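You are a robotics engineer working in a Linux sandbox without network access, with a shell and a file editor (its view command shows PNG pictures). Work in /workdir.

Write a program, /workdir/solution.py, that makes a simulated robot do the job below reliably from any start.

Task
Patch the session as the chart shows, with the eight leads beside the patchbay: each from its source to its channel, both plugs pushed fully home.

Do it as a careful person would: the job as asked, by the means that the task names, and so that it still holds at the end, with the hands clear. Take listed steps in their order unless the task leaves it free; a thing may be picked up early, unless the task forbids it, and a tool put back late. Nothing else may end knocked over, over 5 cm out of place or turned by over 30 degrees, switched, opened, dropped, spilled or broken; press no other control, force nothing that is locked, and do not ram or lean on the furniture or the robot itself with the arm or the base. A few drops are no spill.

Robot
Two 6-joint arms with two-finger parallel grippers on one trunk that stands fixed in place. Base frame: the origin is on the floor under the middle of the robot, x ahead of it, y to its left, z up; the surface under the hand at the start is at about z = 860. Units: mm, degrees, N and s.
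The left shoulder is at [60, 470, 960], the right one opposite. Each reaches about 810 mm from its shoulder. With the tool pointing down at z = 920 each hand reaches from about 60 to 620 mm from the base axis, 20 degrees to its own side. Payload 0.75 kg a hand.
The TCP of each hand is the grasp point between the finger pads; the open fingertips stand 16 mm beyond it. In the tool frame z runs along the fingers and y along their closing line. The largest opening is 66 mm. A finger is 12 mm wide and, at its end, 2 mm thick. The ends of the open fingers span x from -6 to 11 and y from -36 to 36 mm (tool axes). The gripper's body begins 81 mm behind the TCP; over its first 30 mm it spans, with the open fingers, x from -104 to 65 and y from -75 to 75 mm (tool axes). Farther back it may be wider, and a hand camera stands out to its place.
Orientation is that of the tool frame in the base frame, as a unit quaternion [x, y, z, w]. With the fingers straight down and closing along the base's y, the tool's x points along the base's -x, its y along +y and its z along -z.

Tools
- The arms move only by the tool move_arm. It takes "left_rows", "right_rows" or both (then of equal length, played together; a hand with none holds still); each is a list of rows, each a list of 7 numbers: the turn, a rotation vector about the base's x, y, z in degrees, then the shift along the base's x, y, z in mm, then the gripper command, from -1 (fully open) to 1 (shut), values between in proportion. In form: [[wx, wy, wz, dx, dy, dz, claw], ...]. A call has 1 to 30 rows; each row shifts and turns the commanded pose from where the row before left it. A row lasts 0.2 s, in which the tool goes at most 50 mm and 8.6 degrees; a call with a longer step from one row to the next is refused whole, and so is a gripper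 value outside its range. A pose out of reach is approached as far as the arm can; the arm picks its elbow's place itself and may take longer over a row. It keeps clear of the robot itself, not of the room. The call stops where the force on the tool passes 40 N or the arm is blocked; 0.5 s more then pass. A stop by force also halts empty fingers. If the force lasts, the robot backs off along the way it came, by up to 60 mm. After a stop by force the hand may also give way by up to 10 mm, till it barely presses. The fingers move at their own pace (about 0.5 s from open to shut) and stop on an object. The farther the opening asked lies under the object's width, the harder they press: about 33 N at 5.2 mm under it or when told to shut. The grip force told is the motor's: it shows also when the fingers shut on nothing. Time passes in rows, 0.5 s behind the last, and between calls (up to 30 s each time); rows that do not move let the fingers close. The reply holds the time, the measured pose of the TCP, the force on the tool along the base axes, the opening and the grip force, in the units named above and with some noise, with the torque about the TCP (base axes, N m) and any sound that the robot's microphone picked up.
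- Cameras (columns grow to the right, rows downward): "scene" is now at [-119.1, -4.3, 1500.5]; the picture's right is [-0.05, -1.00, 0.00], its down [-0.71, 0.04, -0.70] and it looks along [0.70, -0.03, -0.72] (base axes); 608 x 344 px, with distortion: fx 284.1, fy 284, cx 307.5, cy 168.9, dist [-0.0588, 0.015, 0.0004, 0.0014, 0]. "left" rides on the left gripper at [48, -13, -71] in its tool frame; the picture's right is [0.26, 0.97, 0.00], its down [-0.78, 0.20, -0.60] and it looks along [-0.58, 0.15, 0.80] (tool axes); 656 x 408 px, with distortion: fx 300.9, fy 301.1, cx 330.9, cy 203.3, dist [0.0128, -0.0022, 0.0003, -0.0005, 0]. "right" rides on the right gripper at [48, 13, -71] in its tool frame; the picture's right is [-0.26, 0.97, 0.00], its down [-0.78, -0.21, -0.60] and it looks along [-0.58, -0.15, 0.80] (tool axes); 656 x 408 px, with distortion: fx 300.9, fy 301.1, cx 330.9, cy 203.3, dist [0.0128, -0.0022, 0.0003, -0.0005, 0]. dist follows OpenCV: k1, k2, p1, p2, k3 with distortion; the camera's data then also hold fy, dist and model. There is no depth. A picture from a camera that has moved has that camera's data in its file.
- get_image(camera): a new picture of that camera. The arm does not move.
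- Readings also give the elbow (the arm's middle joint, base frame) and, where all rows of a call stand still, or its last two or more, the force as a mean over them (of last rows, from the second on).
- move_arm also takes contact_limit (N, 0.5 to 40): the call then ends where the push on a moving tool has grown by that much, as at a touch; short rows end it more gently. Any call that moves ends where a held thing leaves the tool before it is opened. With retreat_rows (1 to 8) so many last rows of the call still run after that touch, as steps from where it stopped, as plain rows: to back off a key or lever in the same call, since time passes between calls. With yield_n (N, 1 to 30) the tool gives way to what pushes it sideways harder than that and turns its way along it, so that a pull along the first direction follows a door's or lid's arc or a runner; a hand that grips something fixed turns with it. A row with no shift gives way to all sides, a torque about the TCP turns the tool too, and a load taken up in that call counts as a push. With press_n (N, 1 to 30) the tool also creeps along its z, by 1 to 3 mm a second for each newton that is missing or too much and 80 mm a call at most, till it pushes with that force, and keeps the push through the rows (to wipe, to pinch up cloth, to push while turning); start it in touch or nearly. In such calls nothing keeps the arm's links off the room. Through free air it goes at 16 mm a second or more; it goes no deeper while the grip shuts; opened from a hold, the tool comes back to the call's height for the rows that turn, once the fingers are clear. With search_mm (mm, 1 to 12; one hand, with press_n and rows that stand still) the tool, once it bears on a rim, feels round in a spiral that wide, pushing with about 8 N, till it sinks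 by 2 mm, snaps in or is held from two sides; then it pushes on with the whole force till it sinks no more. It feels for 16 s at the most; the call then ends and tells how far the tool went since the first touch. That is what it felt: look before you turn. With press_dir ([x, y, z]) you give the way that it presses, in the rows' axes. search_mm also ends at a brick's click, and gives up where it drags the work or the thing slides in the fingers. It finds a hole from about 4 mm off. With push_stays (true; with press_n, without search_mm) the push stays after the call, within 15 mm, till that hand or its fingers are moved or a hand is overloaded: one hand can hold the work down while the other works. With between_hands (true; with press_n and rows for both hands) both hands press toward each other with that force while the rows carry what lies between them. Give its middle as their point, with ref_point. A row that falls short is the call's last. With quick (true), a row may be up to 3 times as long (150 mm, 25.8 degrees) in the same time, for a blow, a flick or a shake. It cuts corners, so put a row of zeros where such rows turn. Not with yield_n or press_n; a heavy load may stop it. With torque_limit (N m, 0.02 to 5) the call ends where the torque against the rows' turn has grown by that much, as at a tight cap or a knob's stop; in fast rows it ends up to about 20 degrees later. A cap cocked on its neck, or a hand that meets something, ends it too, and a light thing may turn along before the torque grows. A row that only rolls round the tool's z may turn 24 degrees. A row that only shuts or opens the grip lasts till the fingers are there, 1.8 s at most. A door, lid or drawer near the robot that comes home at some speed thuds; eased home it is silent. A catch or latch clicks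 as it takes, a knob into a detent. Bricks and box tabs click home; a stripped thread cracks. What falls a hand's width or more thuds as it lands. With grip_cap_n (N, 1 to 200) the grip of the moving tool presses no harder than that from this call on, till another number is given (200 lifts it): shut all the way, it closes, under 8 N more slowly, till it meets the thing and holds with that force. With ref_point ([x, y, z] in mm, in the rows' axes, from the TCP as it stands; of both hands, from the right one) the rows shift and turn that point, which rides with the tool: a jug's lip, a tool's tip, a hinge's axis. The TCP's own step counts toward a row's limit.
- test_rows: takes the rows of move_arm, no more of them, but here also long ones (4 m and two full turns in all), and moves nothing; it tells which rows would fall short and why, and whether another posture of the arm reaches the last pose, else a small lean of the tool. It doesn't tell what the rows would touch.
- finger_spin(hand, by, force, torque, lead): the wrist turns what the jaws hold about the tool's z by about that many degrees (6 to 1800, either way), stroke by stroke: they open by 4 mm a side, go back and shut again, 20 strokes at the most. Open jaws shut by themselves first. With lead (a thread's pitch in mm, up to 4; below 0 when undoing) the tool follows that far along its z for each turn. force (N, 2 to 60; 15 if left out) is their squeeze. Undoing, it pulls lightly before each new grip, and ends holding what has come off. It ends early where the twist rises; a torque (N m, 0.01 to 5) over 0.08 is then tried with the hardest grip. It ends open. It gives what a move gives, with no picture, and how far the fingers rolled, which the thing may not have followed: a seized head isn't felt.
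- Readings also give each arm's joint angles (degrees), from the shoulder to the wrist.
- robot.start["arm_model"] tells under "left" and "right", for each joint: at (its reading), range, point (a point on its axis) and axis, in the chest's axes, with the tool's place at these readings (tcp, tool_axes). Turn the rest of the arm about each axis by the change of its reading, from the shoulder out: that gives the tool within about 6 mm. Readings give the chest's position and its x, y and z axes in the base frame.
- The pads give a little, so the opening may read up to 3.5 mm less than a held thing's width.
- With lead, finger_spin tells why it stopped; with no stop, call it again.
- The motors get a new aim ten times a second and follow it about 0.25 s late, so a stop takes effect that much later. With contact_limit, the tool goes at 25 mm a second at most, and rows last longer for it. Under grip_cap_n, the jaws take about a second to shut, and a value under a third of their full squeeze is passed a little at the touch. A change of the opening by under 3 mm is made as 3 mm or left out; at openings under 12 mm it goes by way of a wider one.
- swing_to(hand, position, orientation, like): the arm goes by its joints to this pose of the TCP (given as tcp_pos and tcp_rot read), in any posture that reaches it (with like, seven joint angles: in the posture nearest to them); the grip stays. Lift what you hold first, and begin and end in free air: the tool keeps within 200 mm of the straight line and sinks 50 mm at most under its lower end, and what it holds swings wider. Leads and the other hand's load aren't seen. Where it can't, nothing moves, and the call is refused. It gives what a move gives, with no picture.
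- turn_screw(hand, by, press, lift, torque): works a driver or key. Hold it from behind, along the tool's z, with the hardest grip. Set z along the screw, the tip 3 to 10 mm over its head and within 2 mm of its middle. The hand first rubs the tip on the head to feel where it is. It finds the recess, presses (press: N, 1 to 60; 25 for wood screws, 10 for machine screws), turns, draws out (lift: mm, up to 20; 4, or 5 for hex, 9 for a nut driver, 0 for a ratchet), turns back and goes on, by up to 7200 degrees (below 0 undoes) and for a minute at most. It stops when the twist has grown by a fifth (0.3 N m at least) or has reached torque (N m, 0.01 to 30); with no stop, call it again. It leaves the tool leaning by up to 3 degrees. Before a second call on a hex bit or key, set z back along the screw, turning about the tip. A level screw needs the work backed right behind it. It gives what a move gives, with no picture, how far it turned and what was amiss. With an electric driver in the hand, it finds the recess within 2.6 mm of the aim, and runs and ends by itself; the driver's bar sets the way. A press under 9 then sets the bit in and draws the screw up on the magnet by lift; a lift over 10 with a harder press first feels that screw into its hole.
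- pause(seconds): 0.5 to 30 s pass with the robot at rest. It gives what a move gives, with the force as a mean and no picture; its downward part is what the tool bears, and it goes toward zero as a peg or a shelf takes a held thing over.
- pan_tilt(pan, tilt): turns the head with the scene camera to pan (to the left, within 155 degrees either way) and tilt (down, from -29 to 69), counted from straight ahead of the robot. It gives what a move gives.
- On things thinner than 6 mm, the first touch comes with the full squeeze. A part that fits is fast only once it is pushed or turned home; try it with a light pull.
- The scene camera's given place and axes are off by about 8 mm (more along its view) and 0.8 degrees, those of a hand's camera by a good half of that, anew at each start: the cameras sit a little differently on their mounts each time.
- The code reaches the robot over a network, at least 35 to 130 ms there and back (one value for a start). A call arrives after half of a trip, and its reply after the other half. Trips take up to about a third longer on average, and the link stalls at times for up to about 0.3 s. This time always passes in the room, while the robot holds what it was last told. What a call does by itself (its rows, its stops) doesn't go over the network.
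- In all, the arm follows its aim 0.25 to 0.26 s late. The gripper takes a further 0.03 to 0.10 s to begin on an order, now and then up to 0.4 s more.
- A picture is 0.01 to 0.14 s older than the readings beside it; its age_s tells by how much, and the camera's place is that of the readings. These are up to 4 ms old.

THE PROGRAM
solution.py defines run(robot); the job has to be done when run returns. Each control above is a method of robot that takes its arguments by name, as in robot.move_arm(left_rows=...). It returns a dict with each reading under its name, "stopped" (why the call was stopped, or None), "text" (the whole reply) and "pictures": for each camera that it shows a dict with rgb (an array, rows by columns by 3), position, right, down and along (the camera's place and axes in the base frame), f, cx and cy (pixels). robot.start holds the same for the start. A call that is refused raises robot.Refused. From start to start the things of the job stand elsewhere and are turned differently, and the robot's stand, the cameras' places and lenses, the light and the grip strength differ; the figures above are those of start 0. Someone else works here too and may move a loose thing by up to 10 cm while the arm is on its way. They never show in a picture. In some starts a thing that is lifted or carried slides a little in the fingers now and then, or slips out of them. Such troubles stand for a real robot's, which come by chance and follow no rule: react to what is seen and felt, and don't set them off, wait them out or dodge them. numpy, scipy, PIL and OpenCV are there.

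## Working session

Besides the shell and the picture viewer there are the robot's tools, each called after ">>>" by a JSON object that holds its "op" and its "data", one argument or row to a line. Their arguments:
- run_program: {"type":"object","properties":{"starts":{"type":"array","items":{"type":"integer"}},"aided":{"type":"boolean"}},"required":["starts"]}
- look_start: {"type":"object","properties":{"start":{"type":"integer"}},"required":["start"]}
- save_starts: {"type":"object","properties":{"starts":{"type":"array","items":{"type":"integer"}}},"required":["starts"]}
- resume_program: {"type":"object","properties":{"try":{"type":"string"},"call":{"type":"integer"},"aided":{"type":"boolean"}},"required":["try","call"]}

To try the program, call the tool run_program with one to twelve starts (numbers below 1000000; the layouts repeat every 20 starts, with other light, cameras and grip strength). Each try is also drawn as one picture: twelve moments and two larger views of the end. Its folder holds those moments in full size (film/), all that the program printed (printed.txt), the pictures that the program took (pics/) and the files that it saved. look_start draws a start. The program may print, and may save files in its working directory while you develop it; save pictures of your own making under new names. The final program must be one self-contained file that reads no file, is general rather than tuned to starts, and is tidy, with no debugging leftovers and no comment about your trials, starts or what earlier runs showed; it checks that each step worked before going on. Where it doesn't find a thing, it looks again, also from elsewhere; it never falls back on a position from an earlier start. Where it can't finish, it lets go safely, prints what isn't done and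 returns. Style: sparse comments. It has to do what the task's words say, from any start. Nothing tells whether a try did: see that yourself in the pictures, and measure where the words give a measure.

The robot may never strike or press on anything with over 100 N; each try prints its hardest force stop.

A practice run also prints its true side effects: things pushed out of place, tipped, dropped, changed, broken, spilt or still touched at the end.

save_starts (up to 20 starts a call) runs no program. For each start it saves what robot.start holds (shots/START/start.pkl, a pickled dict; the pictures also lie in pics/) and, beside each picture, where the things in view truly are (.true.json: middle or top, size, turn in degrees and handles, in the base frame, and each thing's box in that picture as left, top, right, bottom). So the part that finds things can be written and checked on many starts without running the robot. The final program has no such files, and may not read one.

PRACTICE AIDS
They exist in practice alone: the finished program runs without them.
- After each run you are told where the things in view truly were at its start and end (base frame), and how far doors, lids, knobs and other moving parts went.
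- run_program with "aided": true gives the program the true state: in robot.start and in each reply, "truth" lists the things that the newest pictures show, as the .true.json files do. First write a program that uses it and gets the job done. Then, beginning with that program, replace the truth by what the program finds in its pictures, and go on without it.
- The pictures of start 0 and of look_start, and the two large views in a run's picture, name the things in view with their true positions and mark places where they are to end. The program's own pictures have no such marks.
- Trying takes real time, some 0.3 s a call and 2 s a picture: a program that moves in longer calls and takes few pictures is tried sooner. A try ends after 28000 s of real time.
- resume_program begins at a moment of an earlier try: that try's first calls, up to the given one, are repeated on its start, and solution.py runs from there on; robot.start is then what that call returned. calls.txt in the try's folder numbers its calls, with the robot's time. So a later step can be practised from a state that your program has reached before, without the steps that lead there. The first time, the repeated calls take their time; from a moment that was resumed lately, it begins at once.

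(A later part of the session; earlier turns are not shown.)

```bash
cd /workdir && cat src/p4_hand.py src/p5_job.py
```

```text
SLACK = np.radians([0.29, 0.6, 0.4, 0.12, 0.1, 0.2])
FLEX = np.radians(0.35)
OPEN = 66.0


class Trouble(Exception):
    """A step did not work and has to be taken again."""


def tool_axes(axis, closing, angle):
    """Axes of a tool that holds a plug at `angle` degrees to its fingers, the tip on the camera's side."""
    cos, sin, normal = np.cos(np.radians(angle)), np.sin(np.radians(angle)), np.cross(axis, closing)
    return np.array([axis * sin - normal * cos, closing, axis * cos + normal * sin]).T


def upright(bearing, lean=0.0):
    """Axes of a tool that points down, its camera toward `bearing`, leaning away from the camera by `lean`."""
    return tool_axes(-UP, about_z(bearing) @ -EY, lean)


class Hand:
    """One arm, moved in the patchbay's frame. A Kalman filter keeps track of what its readings are off by."""

    def __init__(self, robot, name):
        start = robot.start
        self.robot, self.name, self.side = robot, name, 1 if name == "left" else -1
        self.chain = Chain(start["arm_model"][name], np.array(start["chest position"]), start["chest axes"])
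        self.slack, self.claw = np.zeros(6), -1.0
        self.read(start)
        self.mount = View(start["pictures"][name]).within(*self.chain.forward(self.joints)[:2])
        self.mount_shift = np.zeros(3)
        self.expect_bay([380.0, 0.0, 910.0], 0.0)

    def expect_bay(self, origin, yaw):
        """State: the patchbay's origin and heading, then the lasting and the passing offsets of the joints."""
        self.state = np.r_[origin, np.radians([yaw, 0, 1.0, -1.3, 0, 0, 0]), np.zeros(6)]
        self.doubt = np.diag(np.r_[10, 10, 4, np.radians([1.5, 1.5, 1.0, 1.2, 2.5, 2.5, 2.5]), np.full(6, FLEX)] ** 2)

    def read(self, reply):
        place, axes = reply[self.name + "_tcp_pos"], Rotation.from_quat(reply[self.name + "_tcp_rot"]).as_matrix()
        self.joints = self.chain.solve(place, axes, np.radians(reply[self.name + "_joint angles"])[JOINTS])[0]
        self.gap = reply[self.name + "_finger_gap"]

    def frame(self):
        return self.state[:3], turn(UP * self.state[3]), self.state[4:10] + self.state[10:]

    def pose(self, joints=None):
        origin, frame, offsets = self.frame()
        place, axes, _ = self.chain.forward((self.joints if joints is None else joints) + offsets)
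        return frame.T @ (place - origin), frame.T @ axes

    def joints_for(self, place, axes, seed=None):
        """Joint angles that bring the tool to a pose, or None where it is out of reach."""
        origin, frame, offsets = self.frame()
        joints = self.chain.reach(origin + frame @ place, frame @ axes, None if seed is None else seed + offsets)
        return None if joints is None else joints - offsets

    def shoulder(self):
        origin, frame, _ = self.frame()
        return frame.T @ (self.chain.points[1] - origin)

    def inward(self, place):
        """Bearing from a place to the shoulder."""
        return heading(self.shoulder() - place)

    def within_reach(self, place, axes):
        """The pose, with the tool raised away from the shoulder as far as is needed to reach it."""
        hinge = unit(np.cross(UP, self.shoulder() - place))
        for angle in np.radians(np.arange(0, 100, 4)):
            if self.joints_for(place, turn(hinge * angle) @ axes) is not None:
                return place, turn(hinge * angle) @ axes
        raise Trouble("a place is out of reach")

    def path(self, poses, pace):
        """Joint angles row by row: straight lines between the poses, turning as the joints would."""
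        path = [self.joints]
        for place, axes in poses:
            first, last = path[-1], self.joints_for(place, axes)
            if last is None:
                raise Trouble("a place is out of reach")
            begin = self.pose(first)[0]
            turns = [self.pose(first + (last - first) * share)[1] for share in np.linspace(0, 1, 7)]
            swing = 6 * max(np.degrees(np.linalg.norm(turn_of(b @ a.T))) for a, b in zip(turns, turns[1:]))
            count = int(max(np.linalg.norm(place - begin) / pace, swing / 7.5)) + 1
            for share in np.arange(1, count + 1) / count:
                blend = first + (last - first) * share
                straight = self.joints_for(begin + (place - begin) * share, self.pose(blend)[1], blend)
                path.append(blend if straight is None else straight)
        return path

    def go(self, *poses, gap=None, pace=40.0, **options):
        """Moves through the poses. Each joint is aimed ahead by the slack that its friction leaves."""
        path, rows = self.path(poses, pace), []
        note("path", self, path)  #DEV
        self.claw = self.claw if gap is None else 1 - 2 * gap / OPEN
        place, axes, _ = self.chain.forward(self.joints + self.slack)
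        for before, joints in zip(path, path[1:]):
            self.slack = np.clip(self.slack + 15 * (joints - before), -SLACK, SLACK)
            next_place, next_axes, _ = self.chain.forward(joints + self.slack)
            row = np.r_[np.degrees(turn_of(next_axes @ axes.T)), next_place - place]
            parts = int(max(np.linalg.norm(row[:3]) / 8.55, np.linalg.norm(row[3:]) / 49.5)) + 1
            rows += [row / parts] * parts
            place, axes = next_place, next_axes
        for first in range(0, len(rows), 30):
            if self.play(rows[first:first + 30], **options)["stopped"]:
                raise Trouble("the arm was stopped")

    def play(self, rows, **options):
        rows = [[*map(float, row), self.claw] for row in rows]
        reply = self.robot.move_arm(**{self.name + "_rows": rows}, **options)
        self.take_in(reply)
        if reply["stopped"] or "press_n" in options:
            self.slack = np.zeros(6)
        return reply

    def take_in(self, reply):
        before = self.joints
        self.read(reply)
        keep = np.exp(-0.03 - np.linalg.norm(self.joints - before) / 0.7)
        decay = np.r_[np.ones(10), np.full(6, keep)]
        self.state = self.state * decay
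        self.doubt = self.doubt * np.outer(decay, decay) + np.diag((1 - decay ** 2) * FLEX ** 2)

    def grip(self, gap, **options):
        self.claw = 1 - 2 * gap / OPEN
        return self.play([np.zeros(6)], **options)

    def camera(self, view):
        place, axes = self.pose()
        return view.at(place + axes @ (self.mount.place + self.mount_shift), axes @ self.mount.axes)

    def snap(self):
        view = View(self.robot.get_image(camera=self.name)["pictures"][self.name])
        axes = view.axes @ self.mount.axes.T
        self.joints = self.chain.solve(view.place - axes @ self.mount.place, axes, self.joints)[0]
        return self.camera(view)

    def look(self, anew=False):
        """A new view in the patchbay's frame, corrected by the panel where it shows."""
        view = self.snap()
        _, frame, offsets = self.frame()
        jacobian = self.chain.forward(self.joints + offsets)[2]
        shifts, turns = frame.T @ jacobian[:3], frame.T @ jacobian[3:]
        by_joint = np.vstack([shifts + np.cross(turns.T, view.place - self.pose()[0]).T, turns])
        by_state = np.c_[np.vstack([-frame.T, np.zeros((3, 3))]), -np.r_[np.cross(UP, view.place), UP], by_joint, by_joint]
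        doubt = by_state @ self.doubt @ by_state.T + np.diag([0.01] * 3 + [1e-6] * 3)
        reach = float(np.clip(round(3 * np.sqrt(np.diag(doubt) @ [1, 1, 0, 2e4, 2e4, 0])), 5, 16))
        fit = register_anew(view, doubt) if anew else register(view, doubt, np.zeros(6), reach)
        self.marks = 0
        if fit:
            nudge, left, self.marks, _ = fit
            gain = self.doubt @ by_state.T @ np.linalg.inv(doubt)
            self.state = self.state + gain @ nudge
            self.doubt = self.doubt - gain @ (doubt - left) @ gain.T
        note("look", self, view, self.camera(view), reach, fit)  #DEV
        return self.camera(view)


CHART = {"red": (1, 3), "blue": (2, 1), "yellow": (3, 5), "green": (4, 2),
         "orange": (5, 7), "white": (6, 4), "purple": (7, 8), "pink": (8, 6)}
PAD = np.array([5.5, 0.0, 9.0])


def hand_points(gap):
    """Points on the fingers, the camera and the body of the gripper, in the tool's frame."""
    finger = ((16, 0, 11, 2), (4, -5, 15, 5), (-8, -8, 18, 8), (-20, -10, 22, 11), (-32, -12, 26, 14),
              (-45, -15, 30, 16), (-63, -20, 28, 22))
    points = [(x, k * (gap / 2 + out * share), z)
              for z, back, front, out in finger for x in (back, front) for k in (-1, 1) for share in (0, 1)]
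    points += [(x, y, z) for x, z in ((45, -60), (55, -59), (64, -58), (71, -67), (78, -77)) for y in range(-33, 34, 11)]
    points += product((-35, 35), (-42 - gap / 2, 42 + gap / 2), (-81,))
    points += product((-104, -70), (-25, 25), (-105, -135))
    return np.array(points + list(product((-45, 45), (-45, 45), (-200,))), float)


def outside_box(points, low, high):
    beyond = np.maximum(low - points, points - high)
    return np.linalg.norm(np.maximum(beyond, 0), axis=1) + np.minimum(beyond.max(1), 0)


def outside_rod(points, first, last, radius):
    share = np.clip((points - first) @ (last - first) / np.sum((last - first) ** 2), 0, 1)
    return np.linalg.norm(points - first - share[:, None] * (last - first), axis=1) - radius


def outside_fixtures(points):
    """Distance from the patchbay, the chart behind it and the things at the back of the desk."""
    x, y, z = points.T
    chart = np.max([0.3 * (z + BAY_HEIGHT) - 0.95 * (x - 85), y - 250, -200 - y, z - 250], 0)
    return np.min([outside_box(points, np.r_[-BAY_HALF, -200], np.r_[BAY_HALF, 1]), chart,
                   np.maximum(200 - x, z - 45)], 0)


def hand_angle(plug):
    return float(np.degrees(np.arctan2(plug.axis[0], plug.axis[2])))


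class Job:
    def __init__(self, robot):
        self.robot = robot
        self.hands = {1: Hand(robot, "left"), -1: Hand(robot, "right")}
        self.loose = {colour: [] for colour in CHART}
        self.seated = {}

    def clearance(self, place, axes, gap, but=None):
        points = place + hand_points(gap) @ axes.T
        distances = [outside_fixtures(points)]
        for key in self.seated:
            foot = jack(*key)
            distances += [outside_rod(points, foot, foot + UP * 29, RADIUS), outside_rod(points, foot, foot + UP * 42, 4)]
        for plug in sum(self.loose.values(), []):
            if plug is not but:
                distances += [outside_rod(points, plug.middle - 12 * plug.axis, plug.middle + 15 * plug.axis, RADIUS)]
        return float(np.min(distances))

    def park(self, hand):
        place = hand.shoulder() + about_z(-15 * hand.side) @ [210, 0, 150]
        hand.go((place, upright(180)), gap=OPEN)

    def set_out(self):
        for hand in self.hands.values():
            self.park(hand)
        origin, yaw, quality = find_bay(View(self.robot.get_image(camera="scene")["pictures"]["scene"]), 910)
        note("log", "bay", origin, yaw, quality)  #DEV
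        for hand in self.hands.values():
            hand.expect_bay(origin, yaw)
            views = [hand.snap()]
            hand.go(hand.within_reach(np.array([-30, hand.side * 300, 130]), upright(180, -15)))
            views.append(hand.snap())
            shift = mount_shift([view.at(hand.mount.place, hand.mount.axes) for view in views], hand.gap)
            note("log", "mount", shift)  #DEV
            hand.mount_shift = shift
            hand.go(hand.within_reach(np.array([-20, hand.side * 160, 120]), upright(hand.side * 80, -10)))
            hand.look(anew=True)
            for y in (300, 400):
                hand.go(hand.within_reach(np.array([-20, hand.side * y, 130]), upright(180, -15)))
                self.sight(hand.look(), CHART)

    def sight(self, view, colours, **where):
        for colour in colours:
            fresh = [plug for plug in lying_plugs(view, colour, **where) if plug.quality > 0.5]
            note("plugs", view, colour, fresh)  #DEV
            old = [plug for plug in self.loose[colour]
                   if all(np.linalg.norm(plug.middle - new.middle) > 18 for new in fresh)]
            self.loose[colour] = (fresh + old)[:2 - list(self.seated.values()).count(colour)]

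    def grasp(self, hand, plug):
        """The tool's pose and opening for a lying plug, chosen to keep clear of what is around it."""
        options = []
        for lean, tilt, gap in product(range(-30, 31, 10), range(-20, 21, 5), (28, 22)):
            closing = turn(plug.axis * np.radians(tilt)) @ unit(np.cross(plug.axis, UP))
            axes = tool_axes(plug.axis, closing, 90 - lean)
            corners = np.array(list(product((0, 11), (-8, 8), (16,)))) - PAD
            pad = PAD + UP * (-RADIUS - (corners @ axes.T)[:, 2].min()) / -axes[2, 2]
            place = plug.middle - axes @ pad
            room = min(self.clearance(place - axes[:, 2] * back, axes, gap, plug) for back in (0, 20))
            cost = 0.08 * abs(lean - 20) + 0.12 * abs(tilt) + 0.3 * (28 - gap) + max(0.0, 9 - room)
            options.append((cost, room, place, axes, gap))
        for _, room, place, axes, gap in sorted(options, key=lambda option: option[0]):
            if all(hand.joints_for(place - axes[:, 2] * back, axes) is not None for back in (0, 45)):
                note("log", "grasp", room, gap, np.degrees(np.arcsin([axes[:, 2] @ plug.axis, axes[2, 1]])))  #DEV
                return place, axes, gap
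        raise Trouble("a plug is out of reach")

    def pick(self, hand, colour, plug):
        place, axes, gap = self.grasp(hand, plug)
        hand.go(hand.within_reach(place + UP * 110, axes), (place - axes[:, 2] * 45 + plug.axis * 10, axes), gap=50)
        self.sight(hand.look(), [colour], around=plug.middle, half=(60, 60))
        plug = min(self.loose[colour], key=lambda other: np.linalg.norm(other.middle - plug.middle))
        place, axes, gap = self.grasp(hand, plug)
        hand.go((place - axes[:, 2] * 28, axes), (place - axes[:, 2] * 24, axes), (place - UP * 3, axes), gap=gap, pace=12)
        place, axes = hand.pose()
        note("log", "picked at", axes.T @ (plug.middle - place))  #DEV
        hand.grip(0)
        self.loose[colour] = [other for other in self.loose[colour] if other is not plug]
        if not 9.5 < hand.gap < 13.5:
            raise Trouble("the fingers missed the plug")
        return Plug(axes.T @ (plug.middle - place) * [1, 0, 1], unit(axes.T @ plug.axis * [1, 0, 1]))

    def pivot(self, hand, held, angle, grip=8):
        """Turns the plug toward the line of the fingers, by its tip against the patchbay's cheek."""
        out, first = hand.side * EY, hand_angle(held)
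        spot, poses = out * BAY_HALF[1] - UP * 18, []
        for share in np.linspace(0, 1, 9):
            axes = upright(heading(-out), np.clip(first - 70, 0, 20) * (1 - share))
            now = np.radians(first + (angle - first) * share)
            axis = np.array([np.sin(now), 0, np.cos(now)])
            poses.append((spot - out * (3 - 3 * share) - axes @ (held.middle + axis * (TIP - 2)), axes))
        place, axes = hand.pose()
        above = np.r_[place[:2], 45.0]
        hand.go((above, axes), (poses[0][0] + out * 15 + UP * 45, poses[0][1]), (poses[0][0] + out * 12, poses[0][1]))
        hand.look()
        hand.go(*poses, pace=8, grip_cap_n=grip)
        hand.look()
        hand.grip(0, grip_cap_n=200)
        hand.go((poses[-1][0] + out * 10, poses[-1][1]), (poses[-1][0] + out * 10 + UP * 80, poses[-1][1]))
        return Plug(held.middle, axis)

    def stance(self, hand, target, held):
        """The tool's axes that hold the plug upright over a jack, clear of the plugs around it."""
        options, tip = [], held.middle + held.axis * TIP
        for swing in range(-60, 61, 10):
            axes = upright(hand.inward(target) + swing, hand_angle(held))
            axes = turn(np.cross(axes @ held.axis, -UP)) @ axes
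            room = self.clearance(target - UP * 30 - axes @ tip, axes, 22)
            options.append((0.05 * abs(swing) + max(0.0, 8 - room), room, axes))
        for _, room, axes in sorted(options, key=lambda option: option[0]):
            if hand.joints_for(target + UP * 12 - axes @ tip, axes) is not None:
                note("log", "stance", room, heading(axes[:, 0]) - hand.inward(target))  #DEV
                return axes
        raise Trouble("a jack is out of reach")

    def in_hand(self, hand, colour, held):
        view = hand.look().within(*hand.pose())
        held = held_plug(view, colour, held)
        note("held", hand, view, colour, held)  #DEV
        return held

    def insert(self, hand, colour, key, held):
        target = jack(*key)
        axes = self.stance(hand, target, held)
        tip = held.middle + held.axis * TIP
        hand.go(hand.within_reach(target + UP * 75 - axes @ tip, axes), hand.within_reach(target + UP * 25 - axes @ tip, axes))
        for attempt in range(5):
            held = self.in_hand(hand, colour, held)
            place, axes = hand.pose()
            tip = held.middle + held.axis * TIP
            miss = place + axes @ tip - target
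            note("log", "miss", miss, axes @ held.axis)  #DEV
            if attempt and np.linalg.norm(miss[:2]) < 1.2:
                break
            axes = turn(np.cross(axes @ held.axis, -UP)) @ axes
            hand.go((target + UP * 6 - axes @ tip, axes), pace=15)
        still = [np.zeros(6)]
        hand.play(still * 3, press_n=10, press_dir=[0, 0, -1], search_mm=6)
        self.in_hand(hand, colour, held)
        for force in (18, 24, 30):
            if hand.play(still * 12, press_n=force, press_dir=[0, 0, -1], yield_n=2).get("heard"):
                break
        self.in_hand(hand, colour, held)
        self.seated[key] = colour
        place, axes = hand.pose()
        hand.go((place + UP * 12, axes))
        hand.grip(24)
        place, axes = hand.pose()
        hand.go((place - axes[:, 2] * 45, axes), hand.within_reach(place - axes[:, 2] * 45 + UP * 60, axes))
```

```bash
cd /workdir && cat mk.py d_tail.py e.py dev.py mg.py crop.py
```

```text
import sys, glob
# mk.py [tail files]: with tails a development build, without the clean one
src=''.join(open(f).read() for f in sorted(glob.glob('/workdir/src/p*.py')))
if len(sys.argv)>1: src+=''.join('\n'+open(f).read() for f in ['/workdir/d_tail.py']+sys.argv[1:] if f!='dev')
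else: src=''.join(l for l in src.splitlines(True) if '#DEV' not in l)
open('/workdir/solution.py','w').write(src); compile(src,'solution.py','exec')
import os, pickle, time, traceback
np.set_printoptions(precision=1, suppress=True, linewidth=220)
class Dev:
    log=None; n=0; robot=None; recs=[]; last=None; truth=None; job=None; clock=0; t0=time.time()
def dlog(*a):
    if Dev.log is None: Dev.log=open('log.txt','w'); os.makedirs('im',exist_ok=True)
    print(f'[{Dev.n} {Dev.clock:.0f}]',*[round(float(x),2) if isinstance(x,float) else x for x in a],file=Dev.log,flush=True)
class Spy:
    def __init__(s,robot): s._r=robot; s.start=robot.start; s.Refused=robot.Refused
    def __getattr__(s,k):
        f=getattr(s._r,k)
        def call(**kw):
            r=f(**kw); Dev.n+=1; Dev.clock=r.get('clock',Dev.clock)
            if k=='get_image':
                c=kw['camera']; p=r['pictures'][c]; Dev.last=f'im/{Dev.n:04d}_{c[0]}.png'; dlog('img',c)
                cv2.imwrite(Dev.last,p['rgb'][...,::-1]); T=r.get('truth'); Dev.truth=T['things'] if isinstance(T,dict) else T
            elif k=='move_arm':
                h='left' if 'left_rows' in kw else 'right'
                dlog('mv',h[0],len(kw[h+'_rows']),{a:b for a,b in kw.items() if 'rows' not in a and a!='press_dir'} or '',np.array(r[h+'_tcp_pos']),'F',np.array(r[h+'_contact_force']),'gap',r[h+'_finger_gap'],r[h+'_grip_force'],r['stopped'] or '',r.get('heard') or '',r.get(f'the {h} tool went since the first touch') or '')
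            return r
        return call
def rec(kind,view,**kw):
    Dev.recs.append(dict(kind=kind,file=Dev.last,pic={k:v for k,v in view.picture.items() if k!='rgb'},place=view.place,axes=view.axes,truth=Dev.truth,**kw))
def note(kind,*a):
    if kind=='log': dlog(*a)
    elif kind=='path':
        h,path=a
        if Dev.job:
            c=[Dev.job.clearance(*h.pose(q),h.gap) for q in path]
            if min(c)<5: dlog('   tight',np.array(c).round())
    elif kind=='look':
        h,prior,view,reach,fit=a
        dlog('   look',h.name[0],h.pose()[0],'marks',fit and fit[2:],'reach',reach,'moved',view.place-prior.place)
        rec('look',view,pose=h.pose(),hand=h.name,prior=(prior.place,prior.axes),seated=dict(Dev.job.seated))
    elif kind=='plugs':
        view,c,P=a
        if P: dlog('   plugs',c,[(p.middle.round(),round(heading(p.axis)),round(float(p.quality),2)) for p in P])
    elif kind=='held':
        h,view,c,p=a; place,axes=h.pose()
        dlog('   held',p.middle,'angle',hand_angle(p),'side',float(np.degrees(p.axis[1])),'q',float(p.quality),'tip',place+axes@(p.middle+p.axis*TIP),[(t['centre'],t['tilt']) for t in Dev.truth or [] if t['name']==c+' patch plug'])
        rec('held',view,colour=c,pose=(place,axes),plug=tuple(p),hand=h.name)
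    elif kind=='point':
        job=Dev.job; state=dict(job.__dict__,robot=None,hands={k:dict(h.__dict__,robot=None,chain=None,mount=(h.mount.place,h.mount.axes)) for k,h in job.hands.items()})
        def plain(x):
            if isinstance(x,Plug): return ('Plug',)+tuple(x)
            if isinstance(x,dict): return {k:plain(v) for k,v in x.items()}
            if isinstance(x,list): return [plain(v) for v in x]
            return x
        pickle.dump((Dev.n,plain(state)),open(f'ck_{Dev.n:04d}.pkl','wb')); dlog('== point',*a); pickle.dump(Dev.recs,open('recs.pkl','wb'))
def dev_job(robot,resume=None):
    spy=Spy(robot)
    if resume:
        folder=resume.rsplit('/',1)[0]
        spy.start=pickle.load(open(f'/workdir/runs/{folder}/start.pkl','rb'))
    pickle.dump(dict(spy.start),open('start.pkl','wb'))
    job=Dev.job=Job(spy)
    if resume:
        def full(x):
            if isinstance(x,tuple) and x and isinstance(x[0],str) and x[0]=='Plug': return Plug(*x[1:])
            if isinstance(x,dict): return {k:full(v) for k,v in x.items()}
            if isinstance(x,list): return [full(v) for v in x]
            return x
        Dev.n,state=pickle.load(open(f'/workdir/runs/{resume}.pkl','rb')); state=full(state)
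        for k,h in job.hands.items(): h.__dict__.update({a:b for a,b in state['hands'][k].items() if a not in('robot','chain','mount')})
        job.__dict__.update({a:b for a,b in state.items() if a not in('robot','hands')})
    return job
def dev_run(robot,f,resume=None):
    try: f(dev_job(robot,resume))
    except Exception: dlog(traceback.format_exc()); print(traceback.format_exc()[-600:])
    finally: pickle.dump(Dev.recs,open('recs.pkl','wb')); dlog('real',time.time()-Dev.t0)
def exp(job):
    job.set_out(); note('point')
    h=job.hands[1]
    for key,grip in ((('source',1),8),(('channel',3),200)):
        plug=max(job.loose['red'],key=lambda p:p.middle[1])
        held=job.pick(h,'red',plug); job.in_hand(h,'red',held)
        held=job.pivot(h,held,28,grip); held=job.in_hand(h,'red',held)
        job.insert(h,'red',key,held); note('point')
        h.go(h.within_reach(np.array([-20,230,130]),upright(150,-15)),gap=66); job.sight(h.look(),['red']); job.robot.get_image(camera='scene')
def run(robot): dev_run(robot,exp)
import glob, json, pickle, time, sys
exec(''.join(open(f).read() for f in sorted(glob.glob('/workdir/src/p*.py'))))
def note(*a): pass
np.set_printoptions(precision=2, suppress=True, linewidth=200)
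def load(png):
    j=json.load(open(png[:-4]+'.json')); j['rgb']=cv2.imread(png)[...,::-1].copy(); return j
def start(s): return pickle.load(open(f'/workdir/shots/{s}/start.pkl','rb'))
def logpics(run):
    out=[]
    for e in pickle.load(open(f'/workdir/runs/{run}/log.pkl','rb')):
        if 'img' in e:
            e['pic']['rgb']=cv2.imread(f'/workdir/runs/{run}/'+e['img'])[...,::-1].copy(); out.append(e)
    return out
def tile(ims,cols,path='v/a.png'):
    H=max(i.shape[0] for i in ims); W=max(i.shape[1] for i in ims)
    ims=[np.pad(i,((0,H-i.shape[0]),(0,W-i.shape[1]),(0,0))) for i in ims]
    while len(ims)%cols: ims.append(ims[0]*0)
    cv2.imwrite(path,np.vstack([np.hstack(ims[i:i+cols]) for i in range(0,len(ims),cols)])[...,::-1])
def dot(im,u,c=(0,255,0),r=2): cv2.circle(im,(int(round(u[0]*16)),int(round(u[1]*16))),int(r*16),c,1,cv2.LINE_AA,4)
def draw_plug(im,v,m,a,k=1,c=(0,255,0),off=(0,0)):
    spots,_=plug_edges(unit(m-v.place)@a>0.15,False)
    for u in v.project(on_plug(v.place,m,a,spots)): dot(im,(u-off+.5)*k-.5,c,0.7)
import sys, cv2, numpy as np
# usage: mg.py out cols scale files...
out,cols,sc=sys.argv[1],int(sys.argv[2]),float(sys.argv[3])
ims=[]
for f in sys.argv[4:]:
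    im=cv2.imread(f)
    c=np.zeros((408,656,3),np.uint8); 
    if im.shape[0]>408 or im.shape[1]>656:
        k=min(408/im.shape[0],656/im.shape[1]); im=cv2.resize(im,None,fx=k,fy=k,interpolation=cv2.INTER_AREA)
    c[:im.shape[0],:im.shape[1]]=im[:408,:656]
    c=cv2.resize(c,None,fx=sc,fy=sc,interpolation=cv2.INTER_CUBIC if sc>1 else cv2.INTER_AREA)
    cv2.putText(c,f.split('/')[-1][:-4],(5,c.shape[0]-8),0,0.55,(0,255,255),2)
    ims.append(c)
while len(ims)%cols: ims.append(np.zeros_like(ims[0]))
cv2.imwrite(out,np.vstack([np.hstack(ims[i:i+cols]) for i in range(0,len(ims),cols)]))
import sys, cv2, numpy as np
# crop.py out scale file x0 y0 x1 y1 [file ...]
out,sc=sys.argv[1],float(sys.argv[2]); a=sys.argv[3:]; ims=[]
for i in range(0,len(a),5):
    im=cv2.imread(a[i]); x0,y0,x1,y1=map(int,a[i+1:i+5])
    c=cv2.resize(im[y0:y1,x0:x1],None,fx=sc,fy=sc,interpolation=cv2.INTER_CUBIC)
    c=(255*(c/255.)**0.7).astype(np.uint8)
    for x in range((x0//20+1)*20,x1,20): cv2.putText(c,str(x),(int((x-x0+.5)*sc),12),0,0.35,(0,255,255),1); cv2.line(c,(int((x-x0+.5)*sc),0),(int((x-x0+.5)*sc),6),(0,255,255))
    for y in range((y0//20+1)*20,y1,20): cv2.putText(c,str(y),(6,int((y-y0+.5)*sc)+4),0,0.35,(0,255,255),1); cv2.line(c,(0,int((y-y0+.5)*sc)),(6,int((y-y0+.5)*sc)),(0,255,255))
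    ims.append(c)
H=max(i.shape[0] for i in ims)
cv2.imwrite(out,np.hstack([np.pad(i,((0,H-i.shape[0]),(0,4),(0,0))) for i in ims]))
```

```bash
cd /workdir && ls runs/011_start0 runs/011_start0/film runs/011_start1 && cat runs/011_start0/log.txt | cut -c1-220
```

```text
runs/011_start0:
calls.txt
ck_0021.pkl
ck_0053.pkl
ck_0086.pkl
film
film.png
im
log.txt
pics
printed.txt
recs.pkl
solution.py
start.pkl

runs/011_start0/film:
00_0s.png
01_10s.png
02_24s.png
03_37s.png
04_52s.png
05_67s.png
06_80s.png
07_87s.png
08_97s.png
09_109s.png
10_126s.png
11_129s.png

runs/011_start1:
calls.txt
ck_0021.pkl
ck_0053.pkl
film
film.png
im
log.txt
pics
printed.txt
recs.pkl
solution.py
start.pkl
[1 2] mv l 8  [ 254.8  417.5 1111.6] F [ 5.3 -2.   4.7] gap 65.9 0.3   
[2 5] mv r 9  [ 256.6 -418.1 1113.9] F [5.  1.5 5. ] gap 65.9 0.0   
[3 5] img scene
[3 5] bay [371.4  37.6 910. ] 4.0 0.74
[4 5] img left
[5 6] mv l 4  [ 314.9  338.9 1035.8] F [-6.3  4.  -2.7] gap 65.9 0.1   
[6 6] img left
[6 6] mount [ 0.  -1.1 -1.5]
[7 10] mv l 14  [ 337.4  200.  1028.7] F [-6.7  7.5 -3.5] gap 65.9 0.0   
[8 10] img left
[8 10]    look l [ -6.7 154.6 119.5] marks (43, 4) reach 16.0 moved [ 7.7 -5.6  2.3]
[9 14] mv l 13  [ 317.   340.3 1043.5] F [ 8.1 -3.5  2. ] gap 65.9 0.1   
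[10 14] img left
[10 14]    look l [-20.5 300.8 134.8] marks None reach 16.0 moved [0. 0. 0.]
[10 14]    plugs yellow [(array([ 31., 381., -43.]), 175, 0.78), (array([ 34., 417., -43.]), 175, 0.58)]
[10 14]    plugs purple [(array([126., 467., -42.]), -179, 0.81)]
[11 17] mv l 3  [ 314.1  436.6 1038.3] F [ 8.6 -1.7  2.3] gap 65.9 0.1   
[12 17] img left
[12 17]    look l [-19.7 399.7 130.4] marks None reach 16.0 moved [0. 0. 0.]
[12 17]    plugs red [(array([-20., 238., -40.]), -164, 0.79), (array([-29., 274., -39.]), -161, 0.7)]
[12 17]    plugs purple [(array([126., 506., -44.]), 178, 0.87), (array([126., 470., -45.]), 180, 0.85)]
[13 17] img right
[14 21] mv r 5  [ 358.7 -266.7 1036.9] F [-9.6 -5.2 -4.8] gap 65.9 0.1   
[15 21] img right
[15 21] mount [-0.2  2.7  2.8]
[16 24] mv r 14  [ 360.7 -126.2 1028.5] F [ -9.1 -11.   -5.1] gap 65.9 0.0   
[17 24] img right
[17 24]    look r [  -9.4 -168.   117.7] marks (46, 1) reach 16.0 moved [ 12.5 -10.6   0.9]
[18 28] mv r 14  [ 356.8 -259.9 1041.6] F [10.8  7.1  3. ] gap 65.9 0.1   
[19 28] img right
[19 28]    look r [ -20.4 -300.4  133.2] marks None reach 16.0 moved [0. 0. 0.]
[19 28]    plugs blue [(array([ -18., -206.,  -42.]), 177, 0.85), (array([ -20., -242.,  -43.]), 177, 0.68)]
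[19 28]    plugs green [(array([ -15., -349.,  -41.]), 178, 0.88), (array([ -17., -385.,  -41.]), 178, 0.81)]
[19 28]    plugs pink [(array([ -42., -443.,  -39.]), -175, 0.75), (array([ -40., -478.,  -38.]), -174, 0.75)]
[20 31] mv r 3  [ 361.1 -359.3 1039.5] F [9.6 4.4 3.2] gap 65.9 0.0   
[21 31] img right
[21 31]    look r [ -21.1 -400.4  131.4] marks None reach 16.0 moved [0. 0. 0.]
[21 31]    plugs blue [(array([ -19., -245.,  -40.]), 176, 0.87), (array([ -17., -210.,  -39.]), 176, 0.77)]
[21 31]    plugs green [(array([ -17., -387.,  -41.]), 177, 0.76), (array([ -14., -351.,  -42.]), 177, 0.75)]
[21 31]    plugs pink [(array([ -40., -480.,  -37.]), -175, 0.83), (array([ -42., -445.,  -39.]), -176, 0.78)]
[21 31] == point
[21 31] grasp 11.91 28 [20.  0.]
[22 34] mv l 6  [320.2 319.2 920.4] F [ 0.7 -0.7  2.9] gap 50.0 0.1   
[23 34] img left
[23 34]    look l [-18.6 279.9   9.2] marks None reach 16.0 moved [0. 0. 0.]
[23 34]    plugs red [(array([-26., 271., -43.]), -164, 0.8)]
[23 34] grasp 7.89 28 [20.  0.]
[23 34]    tight [29. 20. 11.  7.  1. -0. -2.]
[24 37] mv l 6  [322.1 314.3 877.2] F [ 4.5 -0.2 13.9] gap 27.4 0.0   
[24 37] picked at [ 6.3 -0.2 12.1]
[25 38] mv l 1  [322.8 312.2 877. ] F [ 3.  -0.9 11.5] gap 11.9 32.7   
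[26 38] img left
[26 38]    look l [-16.4 271.8 -34.1] marks None reach 16.0 moved [0. 0. 0.]
[26 38]    held [ 9.2 -0.8  1.6] angle 30.07 side 3.13 q 0.41 tip [-61.1 260.5 -66.5] [([302.0, 306.0, 867.0], 90), ([313.0, 274.0, 866.0], 90)]
[27 41] mv l 15  [338.7 280.3 915.5] F [0.5 0.1 3.1] gap 11.9 32.5   
[28 41] img left
[28 41]    look l [ -2.6 238.1   6.5] marks None reach 16.0 moved [0. 0. 0.]
[29 44] mv l 10 {'grip_cap_n': 8} [344.6 251.1 944.4] F [-8.   9.7 -0.8] gap 12.6 9.2   
[30 44] img left
[30 44]    look l [  1.9 207.6  35.4] marks None reach 16.0 moved [0. 0. 0.]
[31 45] mv l 1 {'grip_cap_n': 200} [344.7 250.6 944.6] F [-6.5  7.7 -1.6] gap 11.9 32.8   
[32 47] mv l 4  [ 340.8  250.4 1025.1] F [-0.2  0.  -4.9] gap 11.9 33.2   
[33 47] img left
[33 47]    look l [ -2.4 207.9 117.2] marks None reach 16.0 moved [0. 0. 0.]
[33 47]    held [ 3.9  0.2 12.1] angle 33.61 side 1.08 q 0.63 tip [ -3.2 175.7  63.8] [([343.0, 242.0, 1002.0], 35), ([324.0, 280.0, 868.0], 81)]
[33 47] stance 11.88 0.72
[34 52] mv l 21  [375.5 183.7 993. ] F [ 1.2 -0.5  3.9] gap 11.9 33.0   
[35 52] img left
[35 52]    look l [ 29.5 135.6  84.2] marks (26, 3) reach 16.0 moved [ 0.2 -0.1  0.2]
[35 52]    held [ 3.6  0.2 12.7] angle 34.2 side 0.67 q 0.69 tip [ 28.  133.6  21.6] [([378.0, 179.0, 967.0], 4), ([339.0, 241.0, 873.0], 73)]
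[35 52] miss [-2.   0.6 21.3] [-0.1  0.  -1. ]
[36 53] mv l 2  [372.8 184.6 978.9] F [ 8.6 -5.6  0.1] gap 11.9 33.1   
[37 53] img left
[37 53]    look l [ 26.6 135.9  70.4] marks (22, 4) reach 8.0 moved [-0.  -0.  -0.1]
[37 53]    held [ 0.6  1.1 20.1] angle 49.06 side -1.58 q 0.64 tip [ 24.6 136.5   5.2] [([377.0, 179.0, 954.0], 1), ([339.0, 241.0, 873.0], 72)]
[37 53] miss [-5.4  3.5  4.9] [-0.2  0.2 -1. ]
[38 55] mv l 3  [365.  191.9 977.9] F [ 7.  -5.8 -0.5] gap 11.9 33.0   
[39 55] img left
[39 55]    look l [ 17.5 142.9  70. ] marks (18, 3) reach 11.0 moved [-1.   0.3 -0.3]
[39 55]    held [ 3.3  0.3 12.1] angle 44.34 side -0.33 q 0.55 tip [ 26.4 136.    9.7] [([373.0, 181.0, 955.0], 16), ([339.0, 242.0, 873.0], 73)]
[39 55] miss [-3.6  3.   9.4] [ 0.1 -0.  -1. ]
[40 56] mv l 1  [372.6 185.7 972.7] F [-6.8  4.1 -1.4] gap 11.9 32.5   
[41 56] img left
[41 56]    look l [ 25.4 136.5  64.8] marks (19, 3) reach 9.0 moved [-0.3  0.2 -0. ]
[41 56]    held [ 1.9  0.8 16.6] angle 40.76 side -0.29 q 0.74 tip [ 35.  127.8   1.7] [([379.0, 177.0, 949.0], 10), ([339.0, 241.0, 873.0], 72)]
[41 56] miss [ 5.  -5.2  1.4] [ 0. -0. -1.]
[42 57] mv l 1  [370.8 188.8 980.3] F [ 0.3 -0.8 -5.4] gap 11.9 33.4   
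[43 57] img left
[43 57]    look l [ 23.8 140.1  72.3] marks (24, 2) reach 6.0 moved [ 0.3  0.1 -0.3]
[43 57]    held [ 3.5  0.2 13. ] angle 34.36 side 0.84 q 0.69 tip [ 33.2 132.4  10.6] [([377.0, 181.0, 956.0], 8), ([339.0, 241.0, 873.0], 72)]
[43 57] miss [ 3.2 -0.6 10.3] [ 0.1 -0.1 -1. ]
[44 58] mv l 1  [372.7 184.3 976.4] F [-6.8  4.1 -1.8] gap 11.9 33.0   
[45 67] mv l 3 {'press_n': 10, 'search_mm': 6} [373.6 184.8 952.2] F [ 0.2 -1.   1.2] gap 11.9 33.1 stopped in row 3 (left hand): it sank and bears again, or is held from two sides; the commanded pose is now the measured
[46 67] img left
[46 67]    look l [ 27.  135.8  43.6] marks (10, 11) reach 9.0 moved [-0.1 -0.1  0.2]
[46 67]    held [ 5.5 -0.3  7.1] angle 34.33 side 0.87 q 0.54 tip [ 26.9 135.1 -15.4] [([377.0, 179.0, 928.0], 0), ([340.0, 242.0, 869.0], 79)]
[47 70] mv l 12 {'press_n': 18, 'yield_n': 2} [375.4 184.4 951.2] F [-6.4  4.7 21.3] gap 11.5 33.5   
[48 73] mv l 12 {'press_n': 24, 'yield_n': 2} [375.8 184.6 950.7] F [-9.9  8.1 29.2] gap 11.9 33.6   
[49 76] mv l 12 {'press_n': 30, 'yield_n': 2} [376.5 184.3 949.1] F [-10.1   9.6  35. ] gap 11.9 33.0   
[50 76] img left
[50 76]    look l [ 28.4 134.9  41.1] marks (13, 3) reach 8.0 moved [-0.7 -0.   0.2]
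[50 76]    held [ 5.1 -0.4  6.2] angle 36.53 side 1.82 q 0.53 tip [ 31.6 131.6 -16.7] [([378.0, 178.0, 927.0], 2), ([340.0, 242.0, 869.0], 80)]
[50 76]    tight [-1.  0.]
[51 77] mv l 1  [375.3 185.6 949. ] F [ 4.  -0.5  8.1] gap 11.9 33.0   
[52 78] mv l 1  [366.9 190.2 933.9] F [ 0.2 -1.7  3.3] gap 23.8 0.2   
[52 78]    tight [ 4. 14. 30. 45. 68.]
[53 80] mv l 4  [ 343.9  211.  1017.2] F [-0.4  0.  -5.5] gap 23.8 0.2   
[53 80] == point
[54 82] mv l 8  [ 319.1  268.5 1038.8] F [-6.9  5.6 -3.6] gap 65.5 0.0   
[55 82] img left
[55 82]    look l [-18.8 225.7 128.5] marks (6, 23) reach 11.0 moved [ 0.7 -0.6 -0.9]
[55 82]    plugs red [(array([ 11., 195., -41.]), 167, 0.68)]
[56 82] img scene
[56 82] grasp 5.15 22 [  0.  -19.8]
[57 84] mv l 7  [339.8 261.7 923. ] F [ 0.1 -1.5  4.2] gap 49.7 0.0   
[58 84] img left
[58 84]    look l [ -0.5 218.5  12.6] marks None reach 11.0 moved [0. 0. 0.]
[58 84] grasp 5.15 22 [  0.  -19.8]
[58 84]    tight [15. 10.  6.  3.  1. -2. -5. -7.]
[59 86] mv l 7  [358.7 244.6 881.7] F [-2.2  5.4 15. ] gap 22.0 0.7   
[59 86] picked at [ 6.  -2.2 13. ]
[60 87] mv l 1  [359.5 244.3 880.4] F [-0.6  2.4  9.5] gap 11.9 32.6   
[61 87] img left
[61 87]    look l [ 17.7 199.2 -30.4] marks None reach 12.0 moved [0. 0. 0.]
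[61 87]    held [10.3 -0.6  8.5] angle 44.58 side 3.37 q 0.24 tip [-23.5 195.4 -78.3] [([377.0, 179.0, 927.0], 1), ([341.0, 243.0, 868.0], 82)]
[61 87]    tight [ 4. 11. 26. 25. 24. 26. 25. 24. 24. 27. 30. 36. 43. 49. 51. 53. 54. 50. 48. 48. 28.  8.]
[62 92] mv l 21  [338.2 274.  920.5] F [ 1.  -0.4  3.8] gap 11.9 33.1   
[63 92] img left
[63 92]    look l [ -1.7 230.4  11.4] marks None reach 12.0 moved [0. 0. 0.]
[63 92]    tight [ 4.  3.  3.  8. 15. 22. 28. 30. 29. 28. 27.]
[64 95] mv l 10 {'grip_cap_n': 200} [341.  255.7 942.9] F [ 4.7 -0.1  0.3] gap 11.9 33.4   
[65 95] img left
[65 95]    look l [ -0.1 212.6  33.8] marks None reach 12.0 moved [0. 0. 0.]
[66 96] mv l 1 {'grip_cap_n': 200} [341.  255.7 942.9] F [ 4.4 -0.6  0.6] gap 11.9 32.6   
[67 98] mv l 4  [ 342.9  249.8 1029.2] F [ 0.  -0.1 -5.1] gap 11.9 33.0   
[68 98] img left
[68 98]    look l [  1.5 206.1 120.7] marks None reach 12.0 moved [0. 0. 0.]
[68 98]    held [ 6.2  0.1 11.1] angle 36.32 side 0.44 q 0.72 tip [  1.8 168.9  70.3] [([377.0, 179.0, 927.0], 0), ([345.0, 238.0, 1008.0], 38)]
[68 98] stance 12.39 0.32
[69 103] mv l 23  [321.8 100.7 993.2] F [ 1.3 -0.6  4.4] gap 11.9 32.7   
[70 103] img left
[70 103]    look l [-30.4  55.9  84.7] marks (26, 12) reach 12.0 moved [1.1 0.6 1. ]
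[70 103]    held [ 6.3  0.1 11.6] angle 30.29 side 0.77 q 0.53 tip [-28.3  52.4  21.5] [([377.0, 179.0, 927.0], 0), ([322.0, 97.0, 968.0], 3)]
[70 103] miss [ 1.7 -4.6 21.2] [ 0. -0. -1.]
[71 104] mv l 2  [321.3 101.7 977.3] F [-6.   7.3 -2.3] gap 11.9 33.4   
[72 104] img left
[72 104]    look l [-30.6  56.9  69. ] marks (25, 15) reach 5.0 moved [ 0.1 -0.  -0.1]
[72 104]    held [ 6.1  0.1 11.2] angle 36.4 side -0.11 q 0.7 tip [-33.6  60.4   6.5] [([377.0, 179.0, 927.0], 0), ([321.0, 100.0, 952.0], 6)]
[72 104] miss [-3.6  3.4  6.2] [-0.1  0.1 -1. ]
[73 105] mv l 1  [322.6 104.3 978.4] F [ 6.6 -6.9  0.2] gap 11.9 32.7   
[74 105] img left
[74 105]    look l [-29.7  59.3  70.4] marks (24, 15) reach 7.0 moved [0.1 0.1 0. ]
[74 105]    held [ 6.   0.2 12.5] angle 32.11 side 0.79 q 0.61 tip [-25.7  54.6   6.8] [([377.0, 179.0, 927.0], 0), ([324.0, 100.0, 954.0], 0)]
[74 105] miss [ 4.3 -2.4  6.5] [ 0.  -0.1 -1. ]
[75 107] mv l 1  [319.9 102.5 976.9] F [-6.6  6.2 -1.6] gap 11.9 33.4   
[76 107] img left
[76 107]    look l [-32.1  57.9  68.7] marks (24, 16) reach 6.0 moved [0.3 0.1 0.2]
[76 107]    held [ 6.4  0.1 11.7] angle 30.46 side 0.91 q 0.59 tip [-31.1  55.8   5.4] [([377.0, 179.0, 927.0], 0), ([320.0, 100.0, 952.0], 4)]
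[76 107] miss [-1.1 -1.2  5.1] [ 0. -0. -1.]
[77 108] mv l 1  [322.  102.8 977.3] F [-5.3  6.8 -2. ] gap 11.9 33.1   
[78 108] img left
[78 108]    look l [-29.6  57.7  68.9] marks (24, 15) reach 5.0 moved [ 0.1 -0.  -0.1]
[78 108]    held [ 6.   0.1 11.5] angle 36.61 side -0.05 q 0.67 tip [-32.6  61.    6.3] [([377.0, 179.0, 927.0], 0), ([322.0, 100.0, 952.0], 6)]
[78 108] miss [-2.6  4.   6. ] [-0.1  0.1 -1. ]
[79 109] mv l 1  [321.8 104.  979.5] F [ 7.  -6.5 -0.1] gap 11.9 32.9   
[80 119] mv l 3 {'press_n': 10, 'search_mm': 6} [321.7 105.2 943.2] F [0.6 0.8 1.8] gap 11.9 32.9 stopped in row 3 (left hand): it sank and bears again, or is held from two sides; the commanded pose is now the measured o
[81 119] img left
[81 119]    look l [-31.6  59.3  35.2] marks (16, 13) reach 10.0 moved [-0.1 -0.   0.6]
[81 119]    held [ 7.9 -0.8  7.5] angle 27.8 side 1.23 q 0.43 tip [-26.7  51.7 -24.5] [([377.0, 179.0, 927.0], 0), ([322.0, 99.0, 919.0], 0)]
[82 123] mv l 12 {'press_n': 18, 'yield_n': 2} [322.8 104.9 939.7] F [-5.7  9.2 21.1] gap 11.5 32.7  snap 
[83 123] img left
[83 123]    look l [-31.4  59.   32.1] marks (13, 8) reach 6.0 moved [-0.4  0.1  0.3]
[83 123]    held [ 8.2 -0.8  6.2] angle 29.0 side 1.29 q 0.4 tip [-25.9  50.6 -26.5] [([377.0, 179.0, 927.0], 0), ([323.0, 99.0, 916.0], 1)]
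[83 123]    tight [-1. -1.]
[84 124] mv l 1  [321.8 105.6 940.4] F [ 3.4 -3.4 -2.5] gap 11.9 32.8   
[85 125] mv l 1  [319.8 106.6 938.6] F [ 1.6 -4.4  0.1] gap 23.8 0.1   
[85 125]    tight [ 4.  9. 25. 44. 68.]
[86 126] mv l 4  [ 300.9  132.4 1022.4] F [ 2.2  0.1 -4.4] gap 23.8 0.1   
[86 126] == point
[87 128] mv l 9  [ 318.8  269.2 1040.6] F [-6.9  5.2 -3.5] gap 65.5 0.1   
[88 128] img left
[88 128]    look l [-18.8 226.8 130.6] marks (6, 23) reach 10.0 moved [ 0.4 -0.5 -0.9]
[89 128] img scene
[89 128] real 628.75
```

View /workdir/start0/pics/000_scene.png

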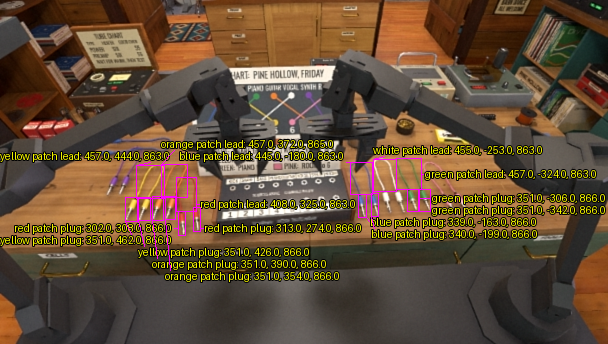

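View /workdir/runs/011_start0/film.png

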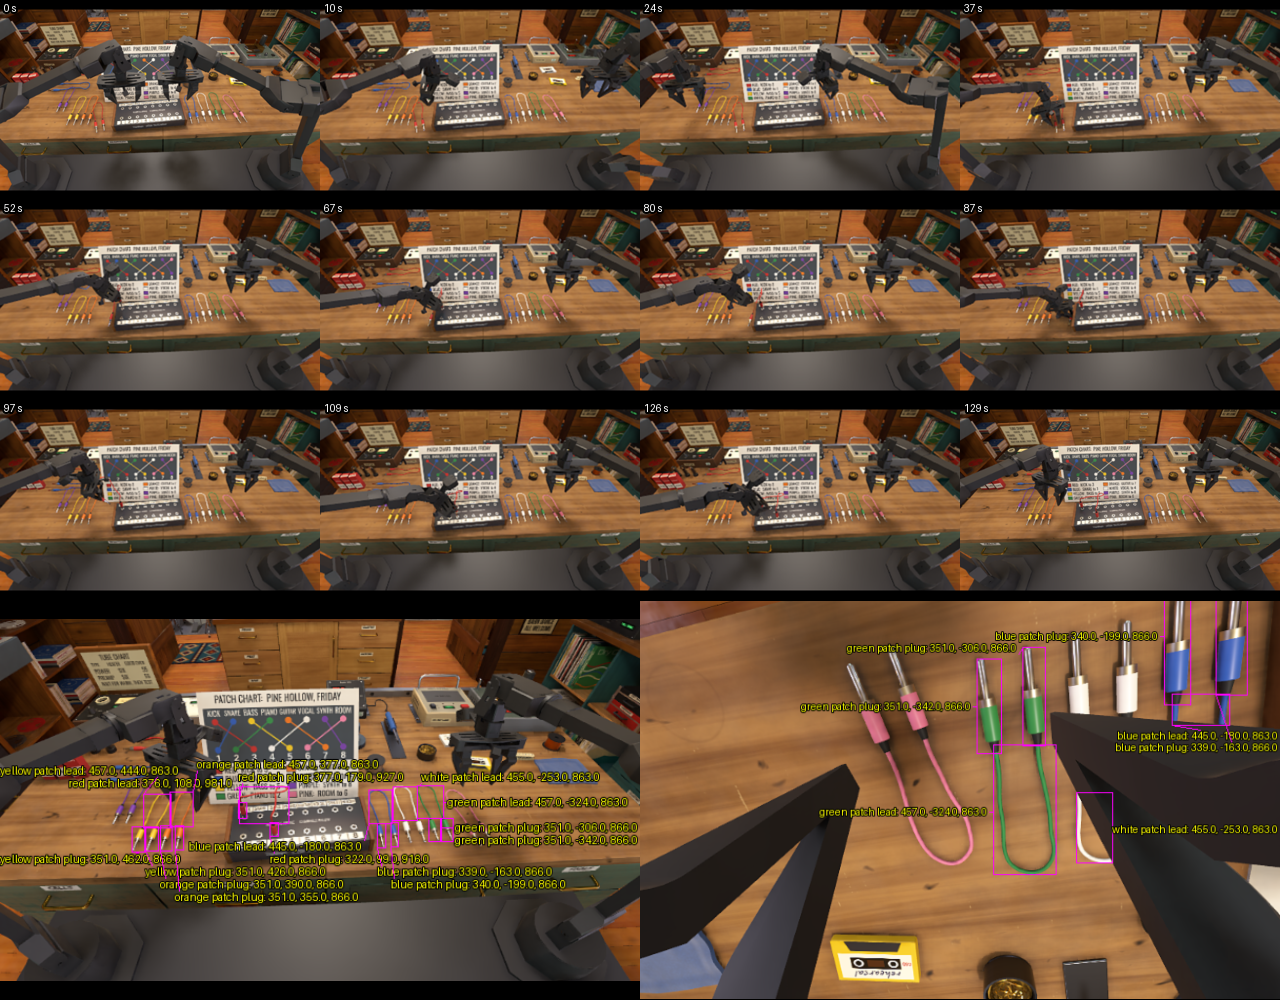

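```bash
cd /workdir && python3 mg.py v/a.png 3 0.8 runs/011_start0/im/00{10,12,23,26,28,33,35,46,55,58,70,88}_l.png
```

```text
(no output)
```

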